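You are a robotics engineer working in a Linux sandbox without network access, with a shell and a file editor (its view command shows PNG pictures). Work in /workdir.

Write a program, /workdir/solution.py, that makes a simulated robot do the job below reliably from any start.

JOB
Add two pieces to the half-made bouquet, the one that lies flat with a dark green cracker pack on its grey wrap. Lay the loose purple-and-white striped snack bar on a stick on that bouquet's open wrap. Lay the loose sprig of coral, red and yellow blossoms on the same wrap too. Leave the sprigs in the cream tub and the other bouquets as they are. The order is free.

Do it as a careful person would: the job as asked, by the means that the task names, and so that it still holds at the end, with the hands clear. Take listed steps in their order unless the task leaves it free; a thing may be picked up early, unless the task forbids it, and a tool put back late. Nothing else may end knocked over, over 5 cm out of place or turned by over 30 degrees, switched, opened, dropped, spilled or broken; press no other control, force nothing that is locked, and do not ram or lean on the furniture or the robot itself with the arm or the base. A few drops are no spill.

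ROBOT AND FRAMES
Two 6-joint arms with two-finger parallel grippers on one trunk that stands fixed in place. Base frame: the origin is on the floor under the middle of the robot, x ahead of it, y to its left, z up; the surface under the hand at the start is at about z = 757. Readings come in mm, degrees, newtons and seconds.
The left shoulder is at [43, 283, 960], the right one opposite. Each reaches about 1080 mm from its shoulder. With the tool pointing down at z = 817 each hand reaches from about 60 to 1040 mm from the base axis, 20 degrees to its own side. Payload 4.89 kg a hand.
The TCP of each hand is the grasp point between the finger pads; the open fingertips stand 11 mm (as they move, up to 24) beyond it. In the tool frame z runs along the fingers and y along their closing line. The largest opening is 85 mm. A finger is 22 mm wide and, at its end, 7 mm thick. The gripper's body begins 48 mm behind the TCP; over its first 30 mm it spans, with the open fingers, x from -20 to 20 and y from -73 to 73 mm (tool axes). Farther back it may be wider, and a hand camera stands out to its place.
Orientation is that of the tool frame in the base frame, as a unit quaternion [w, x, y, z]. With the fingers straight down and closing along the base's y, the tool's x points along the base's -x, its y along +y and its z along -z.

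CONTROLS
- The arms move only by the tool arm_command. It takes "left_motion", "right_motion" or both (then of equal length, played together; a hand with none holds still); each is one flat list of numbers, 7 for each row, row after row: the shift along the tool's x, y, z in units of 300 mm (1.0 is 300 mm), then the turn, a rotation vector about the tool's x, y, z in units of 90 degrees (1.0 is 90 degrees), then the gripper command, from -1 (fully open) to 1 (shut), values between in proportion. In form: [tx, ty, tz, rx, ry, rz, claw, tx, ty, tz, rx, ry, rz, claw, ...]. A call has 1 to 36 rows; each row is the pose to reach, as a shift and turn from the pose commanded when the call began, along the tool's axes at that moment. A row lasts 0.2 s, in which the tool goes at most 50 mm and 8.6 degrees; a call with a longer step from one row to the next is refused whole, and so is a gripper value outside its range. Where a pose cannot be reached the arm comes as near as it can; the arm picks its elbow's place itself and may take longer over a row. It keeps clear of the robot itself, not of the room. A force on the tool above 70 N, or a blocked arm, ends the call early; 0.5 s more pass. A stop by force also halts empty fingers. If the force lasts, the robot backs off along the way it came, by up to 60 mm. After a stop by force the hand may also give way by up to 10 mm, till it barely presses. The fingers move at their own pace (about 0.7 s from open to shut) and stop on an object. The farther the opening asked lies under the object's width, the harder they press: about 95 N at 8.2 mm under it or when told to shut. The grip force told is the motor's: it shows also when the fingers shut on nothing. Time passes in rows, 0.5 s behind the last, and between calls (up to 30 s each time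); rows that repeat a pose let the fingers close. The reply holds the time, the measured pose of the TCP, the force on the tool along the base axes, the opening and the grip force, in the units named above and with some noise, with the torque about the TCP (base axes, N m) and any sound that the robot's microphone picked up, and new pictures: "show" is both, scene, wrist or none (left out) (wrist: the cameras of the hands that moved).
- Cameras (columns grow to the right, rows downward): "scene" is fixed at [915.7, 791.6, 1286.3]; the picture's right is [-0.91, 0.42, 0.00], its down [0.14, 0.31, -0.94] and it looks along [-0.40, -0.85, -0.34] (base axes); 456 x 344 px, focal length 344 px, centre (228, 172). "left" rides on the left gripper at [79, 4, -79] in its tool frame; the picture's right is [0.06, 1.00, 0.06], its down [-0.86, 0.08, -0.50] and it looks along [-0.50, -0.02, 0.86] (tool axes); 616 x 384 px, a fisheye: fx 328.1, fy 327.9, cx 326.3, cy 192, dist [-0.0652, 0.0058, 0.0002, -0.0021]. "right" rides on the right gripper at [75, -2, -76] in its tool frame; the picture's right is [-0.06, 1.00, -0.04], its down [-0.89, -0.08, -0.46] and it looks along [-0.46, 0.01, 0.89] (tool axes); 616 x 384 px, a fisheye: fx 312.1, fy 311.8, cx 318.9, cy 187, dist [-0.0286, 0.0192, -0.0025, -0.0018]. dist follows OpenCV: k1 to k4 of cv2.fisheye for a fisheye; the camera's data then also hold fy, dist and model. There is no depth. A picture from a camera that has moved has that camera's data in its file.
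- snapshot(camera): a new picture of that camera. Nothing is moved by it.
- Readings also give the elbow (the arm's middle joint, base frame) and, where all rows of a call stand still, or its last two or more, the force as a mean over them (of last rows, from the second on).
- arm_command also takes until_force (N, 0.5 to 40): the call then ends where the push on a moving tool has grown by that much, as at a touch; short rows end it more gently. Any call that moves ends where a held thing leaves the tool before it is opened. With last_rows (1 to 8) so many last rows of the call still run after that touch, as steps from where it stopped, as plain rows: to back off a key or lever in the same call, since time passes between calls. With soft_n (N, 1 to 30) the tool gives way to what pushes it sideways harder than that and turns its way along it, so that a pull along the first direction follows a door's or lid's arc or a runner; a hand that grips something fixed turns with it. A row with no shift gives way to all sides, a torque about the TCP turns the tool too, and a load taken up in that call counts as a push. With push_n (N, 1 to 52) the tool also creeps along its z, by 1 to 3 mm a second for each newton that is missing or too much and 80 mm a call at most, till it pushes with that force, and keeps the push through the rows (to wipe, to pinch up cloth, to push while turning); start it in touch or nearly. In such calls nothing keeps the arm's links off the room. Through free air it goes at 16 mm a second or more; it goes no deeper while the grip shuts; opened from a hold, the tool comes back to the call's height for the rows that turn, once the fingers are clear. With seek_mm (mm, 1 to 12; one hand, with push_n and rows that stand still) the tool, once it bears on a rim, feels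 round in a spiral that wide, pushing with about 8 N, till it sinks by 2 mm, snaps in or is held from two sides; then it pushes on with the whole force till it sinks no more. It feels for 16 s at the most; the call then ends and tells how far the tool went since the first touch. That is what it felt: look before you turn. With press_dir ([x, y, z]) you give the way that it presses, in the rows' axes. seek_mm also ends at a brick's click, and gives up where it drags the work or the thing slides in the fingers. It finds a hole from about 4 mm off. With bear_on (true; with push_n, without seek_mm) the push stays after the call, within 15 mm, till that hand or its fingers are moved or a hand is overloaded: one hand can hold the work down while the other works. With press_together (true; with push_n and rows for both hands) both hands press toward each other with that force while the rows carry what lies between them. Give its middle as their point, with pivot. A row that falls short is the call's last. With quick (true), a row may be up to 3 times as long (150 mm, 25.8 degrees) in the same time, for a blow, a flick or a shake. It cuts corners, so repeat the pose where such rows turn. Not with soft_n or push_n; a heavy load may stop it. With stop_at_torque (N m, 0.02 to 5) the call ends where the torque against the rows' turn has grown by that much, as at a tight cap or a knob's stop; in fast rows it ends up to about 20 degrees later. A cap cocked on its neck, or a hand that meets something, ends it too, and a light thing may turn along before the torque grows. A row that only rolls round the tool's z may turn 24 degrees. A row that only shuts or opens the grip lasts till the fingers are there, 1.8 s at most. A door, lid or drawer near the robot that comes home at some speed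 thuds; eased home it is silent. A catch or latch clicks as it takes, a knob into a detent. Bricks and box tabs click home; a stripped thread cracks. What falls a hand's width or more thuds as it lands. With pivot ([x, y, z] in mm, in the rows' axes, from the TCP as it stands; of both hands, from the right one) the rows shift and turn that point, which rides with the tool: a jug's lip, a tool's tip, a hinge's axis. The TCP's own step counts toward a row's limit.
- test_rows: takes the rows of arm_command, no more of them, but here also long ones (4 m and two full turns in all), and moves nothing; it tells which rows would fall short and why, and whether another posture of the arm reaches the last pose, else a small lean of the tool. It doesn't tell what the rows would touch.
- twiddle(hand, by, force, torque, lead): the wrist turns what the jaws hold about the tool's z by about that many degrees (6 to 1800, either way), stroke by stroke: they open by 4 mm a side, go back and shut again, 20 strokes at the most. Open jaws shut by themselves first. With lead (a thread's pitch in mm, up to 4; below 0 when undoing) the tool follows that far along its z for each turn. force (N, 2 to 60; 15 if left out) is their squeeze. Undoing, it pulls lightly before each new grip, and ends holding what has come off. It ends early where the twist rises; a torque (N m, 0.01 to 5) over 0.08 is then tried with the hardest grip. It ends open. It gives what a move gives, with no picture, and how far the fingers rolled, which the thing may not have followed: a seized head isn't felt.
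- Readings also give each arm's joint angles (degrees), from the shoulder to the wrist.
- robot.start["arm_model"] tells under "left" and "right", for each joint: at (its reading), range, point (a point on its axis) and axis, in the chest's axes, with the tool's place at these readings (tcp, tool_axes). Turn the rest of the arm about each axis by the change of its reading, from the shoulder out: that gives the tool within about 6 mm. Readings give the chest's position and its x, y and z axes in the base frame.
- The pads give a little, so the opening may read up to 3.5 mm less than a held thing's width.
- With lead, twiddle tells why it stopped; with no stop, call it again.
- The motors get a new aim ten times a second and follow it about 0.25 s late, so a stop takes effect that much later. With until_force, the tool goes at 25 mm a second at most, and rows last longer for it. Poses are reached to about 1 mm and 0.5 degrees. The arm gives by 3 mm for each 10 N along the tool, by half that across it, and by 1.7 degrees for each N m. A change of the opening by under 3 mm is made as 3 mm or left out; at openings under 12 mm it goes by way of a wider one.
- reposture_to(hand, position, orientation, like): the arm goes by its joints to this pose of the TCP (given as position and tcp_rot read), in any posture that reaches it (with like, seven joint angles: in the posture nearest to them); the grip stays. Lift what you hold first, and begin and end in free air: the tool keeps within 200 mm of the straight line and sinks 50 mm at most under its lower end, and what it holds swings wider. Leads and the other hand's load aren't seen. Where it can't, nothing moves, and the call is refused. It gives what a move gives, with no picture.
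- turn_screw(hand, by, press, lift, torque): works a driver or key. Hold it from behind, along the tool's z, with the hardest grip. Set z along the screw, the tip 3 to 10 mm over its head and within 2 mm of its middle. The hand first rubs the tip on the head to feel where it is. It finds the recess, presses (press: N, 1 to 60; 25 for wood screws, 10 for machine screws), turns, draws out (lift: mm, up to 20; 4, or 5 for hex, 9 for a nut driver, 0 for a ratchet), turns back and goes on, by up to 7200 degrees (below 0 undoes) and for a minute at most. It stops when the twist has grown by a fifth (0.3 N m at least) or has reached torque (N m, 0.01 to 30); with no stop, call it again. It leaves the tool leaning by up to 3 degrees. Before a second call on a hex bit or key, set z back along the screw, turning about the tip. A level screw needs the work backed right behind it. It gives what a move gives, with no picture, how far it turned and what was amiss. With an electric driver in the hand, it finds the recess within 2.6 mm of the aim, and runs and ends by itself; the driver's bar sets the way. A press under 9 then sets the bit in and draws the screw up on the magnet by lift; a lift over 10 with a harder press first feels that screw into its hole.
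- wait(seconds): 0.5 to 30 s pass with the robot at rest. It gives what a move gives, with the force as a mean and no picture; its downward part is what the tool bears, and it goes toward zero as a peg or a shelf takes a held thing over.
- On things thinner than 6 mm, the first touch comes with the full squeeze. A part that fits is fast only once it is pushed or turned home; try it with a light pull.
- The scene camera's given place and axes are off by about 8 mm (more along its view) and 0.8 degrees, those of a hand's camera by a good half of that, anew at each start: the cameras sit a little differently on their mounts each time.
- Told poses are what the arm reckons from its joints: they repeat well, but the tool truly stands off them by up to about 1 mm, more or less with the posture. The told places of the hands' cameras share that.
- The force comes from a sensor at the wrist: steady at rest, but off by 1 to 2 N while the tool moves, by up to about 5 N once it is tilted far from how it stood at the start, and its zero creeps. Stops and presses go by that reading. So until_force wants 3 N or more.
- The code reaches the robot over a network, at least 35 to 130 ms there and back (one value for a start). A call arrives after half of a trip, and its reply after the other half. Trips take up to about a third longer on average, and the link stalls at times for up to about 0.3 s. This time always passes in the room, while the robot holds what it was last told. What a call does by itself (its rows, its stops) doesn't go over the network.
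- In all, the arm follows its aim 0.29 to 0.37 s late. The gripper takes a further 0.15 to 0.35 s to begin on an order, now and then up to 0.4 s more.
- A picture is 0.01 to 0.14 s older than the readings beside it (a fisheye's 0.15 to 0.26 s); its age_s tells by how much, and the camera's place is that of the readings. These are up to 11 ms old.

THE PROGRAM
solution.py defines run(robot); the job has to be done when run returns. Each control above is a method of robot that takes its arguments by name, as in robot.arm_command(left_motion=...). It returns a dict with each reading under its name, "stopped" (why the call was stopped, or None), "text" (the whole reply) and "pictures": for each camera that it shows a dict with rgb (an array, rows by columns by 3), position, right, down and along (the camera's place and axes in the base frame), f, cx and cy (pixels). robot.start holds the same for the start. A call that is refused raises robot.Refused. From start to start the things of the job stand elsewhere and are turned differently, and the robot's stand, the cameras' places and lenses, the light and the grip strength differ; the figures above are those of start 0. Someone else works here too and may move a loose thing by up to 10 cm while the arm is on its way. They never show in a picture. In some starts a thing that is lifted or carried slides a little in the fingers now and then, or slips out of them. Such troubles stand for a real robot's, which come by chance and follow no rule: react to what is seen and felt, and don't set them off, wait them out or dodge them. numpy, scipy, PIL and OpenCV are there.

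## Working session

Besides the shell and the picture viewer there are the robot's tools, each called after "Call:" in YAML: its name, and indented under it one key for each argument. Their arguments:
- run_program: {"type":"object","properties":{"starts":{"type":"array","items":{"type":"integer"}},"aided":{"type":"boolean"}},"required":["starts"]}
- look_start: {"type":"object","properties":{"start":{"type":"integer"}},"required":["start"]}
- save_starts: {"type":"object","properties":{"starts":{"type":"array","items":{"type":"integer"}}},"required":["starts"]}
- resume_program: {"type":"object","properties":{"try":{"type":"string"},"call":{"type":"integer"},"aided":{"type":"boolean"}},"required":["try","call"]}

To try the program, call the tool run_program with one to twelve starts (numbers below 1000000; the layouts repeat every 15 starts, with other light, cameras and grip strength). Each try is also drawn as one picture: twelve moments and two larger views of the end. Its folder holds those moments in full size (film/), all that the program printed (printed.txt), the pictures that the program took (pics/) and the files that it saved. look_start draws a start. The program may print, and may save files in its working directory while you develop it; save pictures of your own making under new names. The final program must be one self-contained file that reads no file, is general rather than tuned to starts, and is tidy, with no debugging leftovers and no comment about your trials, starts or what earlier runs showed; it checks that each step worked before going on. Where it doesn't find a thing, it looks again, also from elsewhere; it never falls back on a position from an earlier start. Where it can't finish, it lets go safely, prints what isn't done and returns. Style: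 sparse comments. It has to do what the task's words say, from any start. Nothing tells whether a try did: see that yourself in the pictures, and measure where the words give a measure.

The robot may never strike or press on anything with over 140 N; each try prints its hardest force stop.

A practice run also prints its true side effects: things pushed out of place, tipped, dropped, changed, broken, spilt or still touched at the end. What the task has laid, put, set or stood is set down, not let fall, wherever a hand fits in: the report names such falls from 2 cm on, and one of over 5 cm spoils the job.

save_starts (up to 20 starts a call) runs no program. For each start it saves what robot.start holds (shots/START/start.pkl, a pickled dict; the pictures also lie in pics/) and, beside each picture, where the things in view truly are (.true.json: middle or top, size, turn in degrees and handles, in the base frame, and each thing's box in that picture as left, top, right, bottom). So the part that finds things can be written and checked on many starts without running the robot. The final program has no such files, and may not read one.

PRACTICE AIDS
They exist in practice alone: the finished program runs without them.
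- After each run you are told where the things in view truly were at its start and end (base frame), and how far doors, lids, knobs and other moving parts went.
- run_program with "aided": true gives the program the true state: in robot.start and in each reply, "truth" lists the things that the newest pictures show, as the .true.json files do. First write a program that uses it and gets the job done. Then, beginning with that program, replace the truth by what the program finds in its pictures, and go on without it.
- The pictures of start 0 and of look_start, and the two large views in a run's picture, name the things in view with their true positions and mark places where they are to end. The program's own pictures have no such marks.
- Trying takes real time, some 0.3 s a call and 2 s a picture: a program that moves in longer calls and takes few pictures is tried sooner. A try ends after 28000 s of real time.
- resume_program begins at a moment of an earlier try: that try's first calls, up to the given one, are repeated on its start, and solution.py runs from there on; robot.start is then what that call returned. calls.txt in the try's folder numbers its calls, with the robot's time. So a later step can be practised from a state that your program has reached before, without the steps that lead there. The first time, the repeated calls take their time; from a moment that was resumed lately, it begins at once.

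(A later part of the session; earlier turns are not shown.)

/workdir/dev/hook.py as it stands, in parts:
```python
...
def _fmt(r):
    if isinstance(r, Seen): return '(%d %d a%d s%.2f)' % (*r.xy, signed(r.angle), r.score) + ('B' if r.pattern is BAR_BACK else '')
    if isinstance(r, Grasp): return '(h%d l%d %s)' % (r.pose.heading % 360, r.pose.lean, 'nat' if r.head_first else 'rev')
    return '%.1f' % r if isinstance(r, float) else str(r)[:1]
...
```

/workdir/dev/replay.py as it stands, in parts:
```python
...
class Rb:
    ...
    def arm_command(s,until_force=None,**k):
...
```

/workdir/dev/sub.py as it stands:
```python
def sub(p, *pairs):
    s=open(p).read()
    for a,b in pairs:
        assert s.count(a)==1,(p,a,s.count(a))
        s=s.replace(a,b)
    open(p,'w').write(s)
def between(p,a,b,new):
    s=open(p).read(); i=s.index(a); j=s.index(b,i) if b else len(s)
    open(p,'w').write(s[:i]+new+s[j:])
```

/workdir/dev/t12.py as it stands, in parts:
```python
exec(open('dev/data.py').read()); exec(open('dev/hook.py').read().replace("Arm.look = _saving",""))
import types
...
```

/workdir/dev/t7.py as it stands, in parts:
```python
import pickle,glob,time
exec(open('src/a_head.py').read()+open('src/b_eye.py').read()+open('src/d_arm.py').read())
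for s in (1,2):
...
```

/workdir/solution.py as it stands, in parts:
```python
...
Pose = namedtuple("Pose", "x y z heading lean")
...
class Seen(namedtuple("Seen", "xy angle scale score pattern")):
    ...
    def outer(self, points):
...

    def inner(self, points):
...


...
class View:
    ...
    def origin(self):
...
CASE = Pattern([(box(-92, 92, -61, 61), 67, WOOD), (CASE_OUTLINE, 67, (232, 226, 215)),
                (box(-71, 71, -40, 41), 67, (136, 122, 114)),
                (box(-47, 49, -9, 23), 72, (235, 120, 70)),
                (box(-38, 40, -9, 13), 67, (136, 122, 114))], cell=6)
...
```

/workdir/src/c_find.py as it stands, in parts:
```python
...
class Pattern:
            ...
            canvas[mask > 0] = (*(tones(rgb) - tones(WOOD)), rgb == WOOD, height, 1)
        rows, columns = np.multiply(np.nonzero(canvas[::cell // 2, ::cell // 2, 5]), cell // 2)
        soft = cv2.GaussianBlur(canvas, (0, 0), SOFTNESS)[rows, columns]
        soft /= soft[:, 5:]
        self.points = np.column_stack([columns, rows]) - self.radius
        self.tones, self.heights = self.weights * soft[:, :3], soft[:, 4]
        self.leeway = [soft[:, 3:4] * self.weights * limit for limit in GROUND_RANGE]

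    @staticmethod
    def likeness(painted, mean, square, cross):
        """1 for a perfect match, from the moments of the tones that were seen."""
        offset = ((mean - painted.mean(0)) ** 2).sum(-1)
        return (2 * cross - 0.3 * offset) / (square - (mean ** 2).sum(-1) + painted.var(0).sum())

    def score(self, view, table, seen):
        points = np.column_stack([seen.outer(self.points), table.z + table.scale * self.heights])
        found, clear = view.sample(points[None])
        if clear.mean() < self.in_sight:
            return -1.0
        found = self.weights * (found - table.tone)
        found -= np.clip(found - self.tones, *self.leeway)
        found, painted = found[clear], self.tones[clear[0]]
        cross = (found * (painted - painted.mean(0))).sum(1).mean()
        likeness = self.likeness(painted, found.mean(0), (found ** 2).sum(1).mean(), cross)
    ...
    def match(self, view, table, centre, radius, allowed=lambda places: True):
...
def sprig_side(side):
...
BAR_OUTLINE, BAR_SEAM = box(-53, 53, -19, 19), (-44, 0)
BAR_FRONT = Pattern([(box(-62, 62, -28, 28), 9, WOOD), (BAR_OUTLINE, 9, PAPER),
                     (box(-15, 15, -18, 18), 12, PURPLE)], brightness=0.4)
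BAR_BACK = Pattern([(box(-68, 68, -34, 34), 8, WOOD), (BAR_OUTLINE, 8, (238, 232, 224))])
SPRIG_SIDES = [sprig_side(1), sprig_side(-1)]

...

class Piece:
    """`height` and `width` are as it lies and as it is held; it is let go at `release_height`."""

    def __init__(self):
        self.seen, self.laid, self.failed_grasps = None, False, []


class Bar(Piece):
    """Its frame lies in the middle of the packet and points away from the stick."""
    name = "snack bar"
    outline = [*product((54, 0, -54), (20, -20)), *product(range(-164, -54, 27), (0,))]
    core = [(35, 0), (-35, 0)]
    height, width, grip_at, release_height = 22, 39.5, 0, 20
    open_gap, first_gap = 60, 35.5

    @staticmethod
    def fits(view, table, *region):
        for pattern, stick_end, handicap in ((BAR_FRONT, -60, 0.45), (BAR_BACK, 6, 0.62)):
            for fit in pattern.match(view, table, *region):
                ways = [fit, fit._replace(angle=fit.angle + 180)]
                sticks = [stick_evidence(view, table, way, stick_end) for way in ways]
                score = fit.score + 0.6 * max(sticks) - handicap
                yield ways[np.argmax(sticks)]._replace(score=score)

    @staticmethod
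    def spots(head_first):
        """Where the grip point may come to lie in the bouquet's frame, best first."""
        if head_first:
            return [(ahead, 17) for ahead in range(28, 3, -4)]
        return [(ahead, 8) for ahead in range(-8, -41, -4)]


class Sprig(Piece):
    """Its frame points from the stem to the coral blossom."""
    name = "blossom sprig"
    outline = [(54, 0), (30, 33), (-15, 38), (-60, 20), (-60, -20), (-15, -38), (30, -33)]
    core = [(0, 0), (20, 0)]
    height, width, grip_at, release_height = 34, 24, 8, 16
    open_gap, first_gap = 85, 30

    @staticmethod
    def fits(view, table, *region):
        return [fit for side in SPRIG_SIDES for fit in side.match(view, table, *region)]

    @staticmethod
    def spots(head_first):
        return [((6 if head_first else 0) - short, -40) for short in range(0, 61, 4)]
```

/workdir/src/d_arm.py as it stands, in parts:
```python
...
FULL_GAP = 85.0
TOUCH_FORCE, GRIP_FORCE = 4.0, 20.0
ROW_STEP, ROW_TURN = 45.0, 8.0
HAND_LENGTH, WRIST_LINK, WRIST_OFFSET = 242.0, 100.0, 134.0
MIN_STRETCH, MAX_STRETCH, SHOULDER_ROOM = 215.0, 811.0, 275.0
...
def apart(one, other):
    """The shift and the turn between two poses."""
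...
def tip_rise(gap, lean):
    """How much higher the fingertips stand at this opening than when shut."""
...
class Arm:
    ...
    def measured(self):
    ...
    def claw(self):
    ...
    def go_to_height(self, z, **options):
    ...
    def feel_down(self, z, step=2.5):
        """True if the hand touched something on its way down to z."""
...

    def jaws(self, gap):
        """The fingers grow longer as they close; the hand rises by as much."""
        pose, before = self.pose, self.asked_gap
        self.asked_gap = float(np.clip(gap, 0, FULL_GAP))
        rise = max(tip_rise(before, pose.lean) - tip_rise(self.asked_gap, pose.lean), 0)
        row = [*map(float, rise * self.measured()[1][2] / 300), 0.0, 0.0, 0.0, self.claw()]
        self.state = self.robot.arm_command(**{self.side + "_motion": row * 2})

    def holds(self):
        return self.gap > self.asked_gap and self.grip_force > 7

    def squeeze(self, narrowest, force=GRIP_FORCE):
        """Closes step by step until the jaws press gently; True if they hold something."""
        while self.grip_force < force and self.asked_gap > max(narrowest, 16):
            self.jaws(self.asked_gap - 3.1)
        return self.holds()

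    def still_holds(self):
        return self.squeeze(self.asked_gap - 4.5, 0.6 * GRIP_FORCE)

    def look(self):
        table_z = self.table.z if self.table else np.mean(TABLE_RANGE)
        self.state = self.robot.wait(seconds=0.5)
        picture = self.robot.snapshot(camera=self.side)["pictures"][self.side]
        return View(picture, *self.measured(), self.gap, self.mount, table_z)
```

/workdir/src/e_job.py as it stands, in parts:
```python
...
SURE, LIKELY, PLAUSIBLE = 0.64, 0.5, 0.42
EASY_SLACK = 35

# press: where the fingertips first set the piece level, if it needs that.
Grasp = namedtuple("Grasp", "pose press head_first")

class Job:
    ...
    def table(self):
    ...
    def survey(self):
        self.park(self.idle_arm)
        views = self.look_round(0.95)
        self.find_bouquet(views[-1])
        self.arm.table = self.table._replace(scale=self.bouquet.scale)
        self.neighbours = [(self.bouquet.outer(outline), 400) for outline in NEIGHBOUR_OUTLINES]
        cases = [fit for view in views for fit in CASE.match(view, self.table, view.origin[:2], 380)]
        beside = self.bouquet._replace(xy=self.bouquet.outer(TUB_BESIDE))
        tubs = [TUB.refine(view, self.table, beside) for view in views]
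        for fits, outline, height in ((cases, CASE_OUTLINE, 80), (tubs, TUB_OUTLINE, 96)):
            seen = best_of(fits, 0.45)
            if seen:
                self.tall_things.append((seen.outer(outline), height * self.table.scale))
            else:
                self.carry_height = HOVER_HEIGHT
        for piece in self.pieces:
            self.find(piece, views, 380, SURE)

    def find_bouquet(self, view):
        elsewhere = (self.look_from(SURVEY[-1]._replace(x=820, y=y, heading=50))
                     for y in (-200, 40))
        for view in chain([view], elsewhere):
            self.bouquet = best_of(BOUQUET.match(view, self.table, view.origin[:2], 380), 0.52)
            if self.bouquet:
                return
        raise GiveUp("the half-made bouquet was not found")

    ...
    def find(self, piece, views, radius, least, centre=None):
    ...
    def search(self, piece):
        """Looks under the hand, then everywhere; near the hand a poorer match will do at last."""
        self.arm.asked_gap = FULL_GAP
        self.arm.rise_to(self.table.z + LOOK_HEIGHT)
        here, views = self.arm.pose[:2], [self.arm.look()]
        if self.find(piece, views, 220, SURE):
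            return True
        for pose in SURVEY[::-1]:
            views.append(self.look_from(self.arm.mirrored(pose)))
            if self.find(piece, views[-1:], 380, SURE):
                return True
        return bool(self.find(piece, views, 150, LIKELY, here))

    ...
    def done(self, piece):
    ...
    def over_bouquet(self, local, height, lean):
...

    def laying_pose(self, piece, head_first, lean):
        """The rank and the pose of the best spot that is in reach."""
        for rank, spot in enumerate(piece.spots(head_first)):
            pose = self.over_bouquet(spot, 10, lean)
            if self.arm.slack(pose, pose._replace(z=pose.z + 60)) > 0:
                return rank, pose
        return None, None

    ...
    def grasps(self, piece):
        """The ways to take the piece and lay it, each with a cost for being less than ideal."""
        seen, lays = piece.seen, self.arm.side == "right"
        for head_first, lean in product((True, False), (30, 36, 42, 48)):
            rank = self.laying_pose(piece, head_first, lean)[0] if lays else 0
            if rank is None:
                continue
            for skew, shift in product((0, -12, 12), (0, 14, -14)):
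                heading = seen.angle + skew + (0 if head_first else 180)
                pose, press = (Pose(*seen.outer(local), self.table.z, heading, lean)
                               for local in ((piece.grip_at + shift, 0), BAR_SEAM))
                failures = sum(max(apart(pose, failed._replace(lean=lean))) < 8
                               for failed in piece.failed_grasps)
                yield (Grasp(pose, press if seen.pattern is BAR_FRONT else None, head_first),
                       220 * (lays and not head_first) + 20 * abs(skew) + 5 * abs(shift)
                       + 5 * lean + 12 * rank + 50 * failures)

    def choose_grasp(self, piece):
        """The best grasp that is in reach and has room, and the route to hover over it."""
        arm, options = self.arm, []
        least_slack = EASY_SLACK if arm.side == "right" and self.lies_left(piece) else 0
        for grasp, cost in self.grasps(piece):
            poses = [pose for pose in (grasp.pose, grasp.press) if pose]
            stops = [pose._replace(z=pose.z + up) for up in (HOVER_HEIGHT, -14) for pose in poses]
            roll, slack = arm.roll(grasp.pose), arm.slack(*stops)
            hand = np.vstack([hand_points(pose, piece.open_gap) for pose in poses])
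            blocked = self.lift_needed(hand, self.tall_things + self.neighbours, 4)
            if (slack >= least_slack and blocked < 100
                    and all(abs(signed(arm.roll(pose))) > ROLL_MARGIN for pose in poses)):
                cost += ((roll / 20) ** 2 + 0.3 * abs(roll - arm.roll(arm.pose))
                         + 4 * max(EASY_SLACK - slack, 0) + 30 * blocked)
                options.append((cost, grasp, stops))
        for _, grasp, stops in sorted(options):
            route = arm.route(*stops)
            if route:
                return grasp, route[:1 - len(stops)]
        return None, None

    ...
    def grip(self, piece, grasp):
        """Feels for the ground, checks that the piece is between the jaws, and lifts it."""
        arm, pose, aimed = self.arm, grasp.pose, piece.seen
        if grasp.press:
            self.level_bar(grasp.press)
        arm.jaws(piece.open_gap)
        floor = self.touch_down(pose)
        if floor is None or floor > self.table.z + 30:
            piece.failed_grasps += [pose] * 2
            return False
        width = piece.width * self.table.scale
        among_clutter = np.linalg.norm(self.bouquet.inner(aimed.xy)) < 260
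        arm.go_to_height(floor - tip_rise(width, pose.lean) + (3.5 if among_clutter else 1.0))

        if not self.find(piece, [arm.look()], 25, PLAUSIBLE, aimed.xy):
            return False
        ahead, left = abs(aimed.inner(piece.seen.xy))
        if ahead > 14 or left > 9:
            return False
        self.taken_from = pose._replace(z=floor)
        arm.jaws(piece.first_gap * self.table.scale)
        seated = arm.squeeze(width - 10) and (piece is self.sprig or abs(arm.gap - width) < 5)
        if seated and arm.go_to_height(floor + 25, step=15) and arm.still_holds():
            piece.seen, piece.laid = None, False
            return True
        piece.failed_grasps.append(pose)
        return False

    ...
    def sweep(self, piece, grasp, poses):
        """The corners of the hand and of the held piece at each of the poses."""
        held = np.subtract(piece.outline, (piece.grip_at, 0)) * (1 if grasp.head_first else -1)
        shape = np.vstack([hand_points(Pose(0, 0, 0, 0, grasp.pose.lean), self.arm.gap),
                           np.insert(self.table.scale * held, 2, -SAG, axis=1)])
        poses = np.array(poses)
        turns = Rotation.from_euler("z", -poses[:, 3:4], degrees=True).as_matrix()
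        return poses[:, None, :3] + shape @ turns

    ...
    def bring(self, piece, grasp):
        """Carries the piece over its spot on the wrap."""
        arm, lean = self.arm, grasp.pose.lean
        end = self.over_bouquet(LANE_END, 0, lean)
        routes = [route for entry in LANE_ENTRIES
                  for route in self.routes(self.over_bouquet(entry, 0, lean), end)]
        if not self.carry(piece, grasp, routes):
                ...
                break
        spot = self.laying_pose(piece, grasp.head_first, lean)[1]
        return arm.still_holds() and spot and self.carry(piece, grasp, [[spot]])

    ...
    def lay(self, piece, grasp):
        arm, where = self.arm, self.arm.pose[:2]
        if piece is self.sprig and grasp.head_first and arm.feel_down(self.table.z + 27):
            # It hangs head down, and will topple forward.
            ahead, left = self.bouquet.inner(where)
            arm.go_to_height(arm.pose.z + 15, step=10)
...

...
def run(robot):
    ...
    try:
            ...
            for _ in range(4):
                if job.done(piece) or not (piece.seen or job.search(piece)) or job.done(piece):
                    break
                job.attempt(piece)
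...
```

```bash
cd /workdir && cp -r src /tmp/src_bak && cat > /tmp/e2.py <<'EOF'
exec(open('dev/sub.py').read())
sub('src/c_find.py',
('''class Piece:
    """`height` and `width` are as it lies and as it is held; it is let go at `release_height`."""
''','''# Where along a piece and how askew the jaws may take it, best first, and the gaps they close to.
Hold = namedtuple("Hold", "places skews gaps")


class Piece:
    """`widths` is the range of gaps at which it is well held; it is let go at `release_height`."""
'''),
('''    height, width, grip_at, release_height = 22, 39.5, 0, 20
    open_gap, first_gap = 60, 35.5
''','''    height, widths, open_gap, release_height = 22, (34, 45), 60, 20
'''),
('''    @staticmethod
    def spots(head_first):
        """Where the grip point may come to lie in the bouquet's frame, best first."""
''','''    @staticmethod
    def hold(head_first):
        return Hold((0, 14, -14), (0, -12, 12), [35.5])

    @staticmethod
    def spots(head_first):
        """Where it may come to lie in the bouquet's frame, best first."""
'''),
('''    height, width, grip_at, release_height = 34, 24, 8, 16
    open_gap, first_gap = 85, 30
''','''    height, widths, open_gap, release_height = 34, (12, 50), 85, 16
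    neck = 24
'''),
('''    @staticmethod
    def spots(head_first):
        return [((6 if head_first else 0) - short, -40) for short in range(0, 61, 4)]
''','''    def hold(self, head_first):
        """Face up it is taken by its middle, face down by the coral blossom."""
        if self.seen.pattern is SPRIG_FRONT:
            return Hold((8, 22, -6), (0, -12, 12), (42, 38, 34, 30))
        gaps = (45, 41, 37, 33, 29, 25, 21)
        if head_first:
            return Hold((32, 28, 36), (12, 0, 24), gaps)
        return Hold((25, 21, 29), (6, 0, 12), gaps)

    @staticmethod
    def spots(head_first):
        return [((-2 if head_first else 8) - short, -40) for short in range(0, 61, 4)]
'''),
('SPRIG_SIDES = [sprig_side(1), sprig_side(-1)]','SPRIG_FRONT, SPRIG_BACK = sprig_side(1), sprig_side(-1)'),
('''[fit for side in SPRIG_SIDES for fit in side.match(view, table, *region)]''','''SPRIG_FRONT.match(view, table, *region) + SPRIG_BACK.match(view, table, *region)'''))
between('src/d_arm.py','    def jaws(self, gap):','    def look(self):','''    def jaws(self, gap):
        """The fingers grow longer as they close; the hand rises to keep them off the ground."""
        pose, before = self.pose, self.asked_gap
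        self.asked_gap = float(np.clip(gap, 0, FULL_GAP))
        rise = (max(tip_rise(before, pose.lean) - tip_rise(self.asked_gap, pose.lean), 0)
                + np.clip(GIVE * (abs(self.state[self.side + "_wrist_force"][2]) - 15), 0, 8))
        row = [*map(float, rise * self.measured()[1][2] / 300), 0.0, 0.0, 0.0, self.claw()]
        self.state = self.robot.arm_command(**{self.side + "_motion": row * 2})

    def holds(self):
        return self.gap > self.asked_gap and self.grip_force > 7

    def squeeze(self, narrowest, force=GRIP_FORCE):
        """Closes step by step until the jaws press gently; True if they hold something."""
        while self.grip_force < force and self.asked_gap > max(narrowest, 16):
            self.jaws(self.asked_gap - 3.1)
        return self.holds()

    def still_holds(self):
        return self.squeeze(self.asked_gap - 4.5, 0.6 * GRIP_FORCE)

''')
sub('src/d_arm.py',('TOUCH_FORCE, GRIP_FORCE = 4.0, 20.0\n','TOUCH_FORCE, GRIP_FORCE = 4.0, 20.0\nGIVE = 0.25  # mm for each newton\n'))
sub('src/e_job.py',
('''# press: where the fingertips first set the piece level, if it needs that.
Grasp = namedtuple("Grasp", "pose press head_first")''','''# at: the grip point along the piece; press: where fingertips first set it level, if it needs that.
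Grasp = namedtuple("Grasp", "pose head_first at gaps press")'''),
('''    def laying_pose(self, piece, head_first, lean):
        """The rank and the pose of the best spot that is in reach."""
        for rank, spot in enumerate(piece.spots(head_first)):
            pose = self.over_bouquet(spot, 10, lean)
''','''    def laying_pose(self, piece, head_first, at, lean):
        """The rank and the pose of the best spot that is in reach."""
        for rank, (ahead, left) in enumerate(piece.spots(head_first)):
            pose = self.over_bouquet((ahead + (at if head_first else -at), left), 10, lean)
'''),
('''        width = piece.width * self.table.scale
        among_clutter = np.linalg.norm(self.bouquet.inner(aimed.xy)) < 260
        arm.go_to_height(floor - tip_rise(width, pose.lean) + (3.5 if among_clutter else 1.0))
''','''        among_clutter = np.linalg.norm(self.bouquet.inner(aimed.xy)) < 260
        arm.go_to_height(arm.pose.z + (3.0 if among_clutter else 1.0))
'''),
('''        arm.jaws(piece.first_gap * self.table.scale)
        seated = arm.squeeze(width - 10) and (piece is self.sprig or abs(arm.gap - width) < 5)
''','''        for gap in grasp.gaps:
            arm.jaws(gap * self.table.scale)
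        narrowest, widest = np.multiply(piece.widths, self.table.scale)
        seated = arm.squeeze(narrowest - 5) and narrowest < arm.gap < widest
'''),
('np.subtract(piece.outline, (piece.grip_at, 0))','np.subtract(piece.outline, (grasp.at, 0))'),
('self.laying_pose(piece, grasp.head_first, lean)[1]','self.laying_pose(piece, grasp.head_first, grasp.at, lean)[1]'),
('''        if piece is self.sprig and grasp.head_first and arm.feel_down(self.table.z + 27):
            # It hangs head down, and will topple forward.
''','''        may_droop = piece is self.sprig and grasp.head_first and grasp.at < piece.neck
        if may_droop and arm.feel_down(self.table.z + 27):
            # It hangs head down, and will topple forward.
'''),
('''                if job.done(piece) or not (piece.seen or job.search(piece)) or job.done(piece):
''','''                if not (piece.seen or job.search(piece)) or job.done(piece):
'''))
between('src/e_job.py','        seen, lays = piece.seen, self.arm.side == "right"','    def choose_grasp','''        seen, lays = piece.seen, self.arm.side == "right"
        for head_first in (True, False):
            places, skews, gaps = piece.hold(head_first)
            for at, lean in product(places, (30, 36, 42, 48)):
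                rank = self.laying_pose(piece, head_first, at, lean)[0] if lays else 0
                if rank is None:
                    continue
                for skew in skews:
                    heading = seen.angle + skew + (0 if head_first else 180)
                    pose, seam = (Pose(*seen.outer(local), self.table.z, heading, lean)
                                  for local in ((at, 0), BAR_SEAM))
                    press = seam if seen.pattern is BAR_FRONT else None
                    failures = sum(max(apart(pose, failed._replace(lean=lean))) < 8
                                   for failed in piece.failed_grasps)
                    yield (Grasp(pose, head_first, at, gaps, press),
                           220 * (lays and not head_first) + 20 * abs(skew - skews[0])
                           + 5 * abs(at - places[0]) + 5 * lean + 12 * rank + 50 * failures)

''')
sub('dev/hook.py',("('B' if r.pattern is BAR_BACK else '')","('B' if r.pattern in (BAR_BACK, SPRIG_BACK) else '')"),
("'(h%d l%d %s)' % (r.pose.heading % 360, r.pose.lean, 'nat' if r.head_first else 'rev')","'(h%d l%d %s%d)' % (r.pose.heading % 360, r.pose.lean, 'nat' if r.head_first else 'rev', r.at)"))
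EOF
python3 /tmp/e2.py && cat src/*.py dev/hook.py > solution.py && python3 -m pyflakes solution.py; python3 -c "import ast;ast.parse(open('solution.py').read())"; awk 'length>100{print FILENAME": "FNR}' src/*.py; cat dev/t13.py
```

```text
src/e_job.py: 70
exec(open('/workdir/dev/replay.py').read())
import copy
def load(s):
    c=f'/workdir/dev/job_{s}.pkl'
    run=sorted(glob.glob(f'/workdir/runs/0[12][90]_start{s}'))[-1]
    if not os.path.exists(c):
        j=surveyed(run); pickle.dump([tuple(j.table),tuple(j.bouquet)[:4],j.tall_things,tuple(j.bar.seen)[:4],tuple(j.sprig.seen)[:4]],open(c,'wb'))
    t,b,tall,bar,sp=pickle.load(open(c,'rb')); j=Job(Rb()); j.arm.table=j.idle_arm.table=Table(*t); j.bouquet=Seen(*b,BOUQUET); j.tall_things=tall
    j.neighbours=[(j.bouquet.outer(o),400) for o in NEIGHBOUR_OUTLINES]
    j.bar.seen=Seen(*bar,BAR_FRONT); j.sprig.seen=Seen(*sp,SPRIG_SIDES[0]); j.arm.go(SURVEY[-1]); return j
go=Arm.go; last=[]
def pg(s,*w,**k):
    last[:]=s.path(w,45); return go(s,*w,**k)
Arm.go=pg
def plan(j,p):
    t=time.time(); g,r=j.choose_grasp(p); t1=time.time()-t
    if not g: return 'none'
    j.arm.go(g.pose._replace(z=g.pose.z+25));j.arm.jaws(p.width*j.table.scale-11);seen=p.seen;p.seen=None
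    end=j.over_bouquet(LANE_END,0,g.pose.lean); t=time.time()
    j.carry(p,g,[r for e in LANE_ENTRIES for r in j.routes(j.over_bouquet(e,0,g.pose.lean),end)]); t2=time.time()-t
    P=j.sweep(p,g,last); H=P[:,-len(p.outline):]
    cl=[int(-depth_in(o,H[...,:2]).max()) for o,h in j.tall_things]
    rk,sp=j.laying_pose(p,g.head_first,g.pose.lean); Q=j.sweep(p,g,[sp]); nb=min(-depth_in(o,Q[...,:2]).max() for o,h in j.neighbours)
    return '%s l%d rk%d rows%d zmax%d clr%s nb%d %.1f/%.1fs'%('nat' if g.head_first else 'rev',g.pose.lean,rk,len(last),max(q.z for q in last)-j.table.z,cl,nb,t1,t2)
if __name__=='__main__':
    for s in map(int,sys.argv[1:]):
        j=load(s); print(s,plan(j,j.bar),'|',plan(j,j.sprig),flush=True)
python3.13: No module named pyflakes
```

```bash
cd /workdir && python3 - <<'EOF'
exec(open('dev/sub.py').read())
sub('src/e_job.py',('''        cases = [fit for view in views for fit in CASE.match(view, self.table, view.origin[:2], 380)]
''','''        cases = [fit for view in views
                 for fit in CASE.match(view, self.table, view.origin[:2], SIGHT)]
'''),('self.find(piece, views, 380, SURE)','self.find(piece, views, SIGHT, SURE)'),('view.origin[:2], 380), 0.52)','view.origin[:2], SIGHT), 0.52)'),('views[-1:], 380, SURE','views[-1:], SIGHT, SURE'),
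('EASY_SLACK = 35\n','SIGHT, EASY_SLACK = 380, 35\n'))
EOF
cat src/*.py dev/hook.py > solution.py; awk 'length>100{print FILENAME": "FNR}' src/*.py; grep -n 380 src/*.py
```

```text
src/e_job.py:14:                (-300, 30), (-380, 50)]
src/e_job.py:17:MIDDLE_SPOTS = list(product((310, 380, 450, 520), (-110, -40, 30, 100)))
src/e_job.py:20:SIGHT, EASY_SLACK = 380, 35
```

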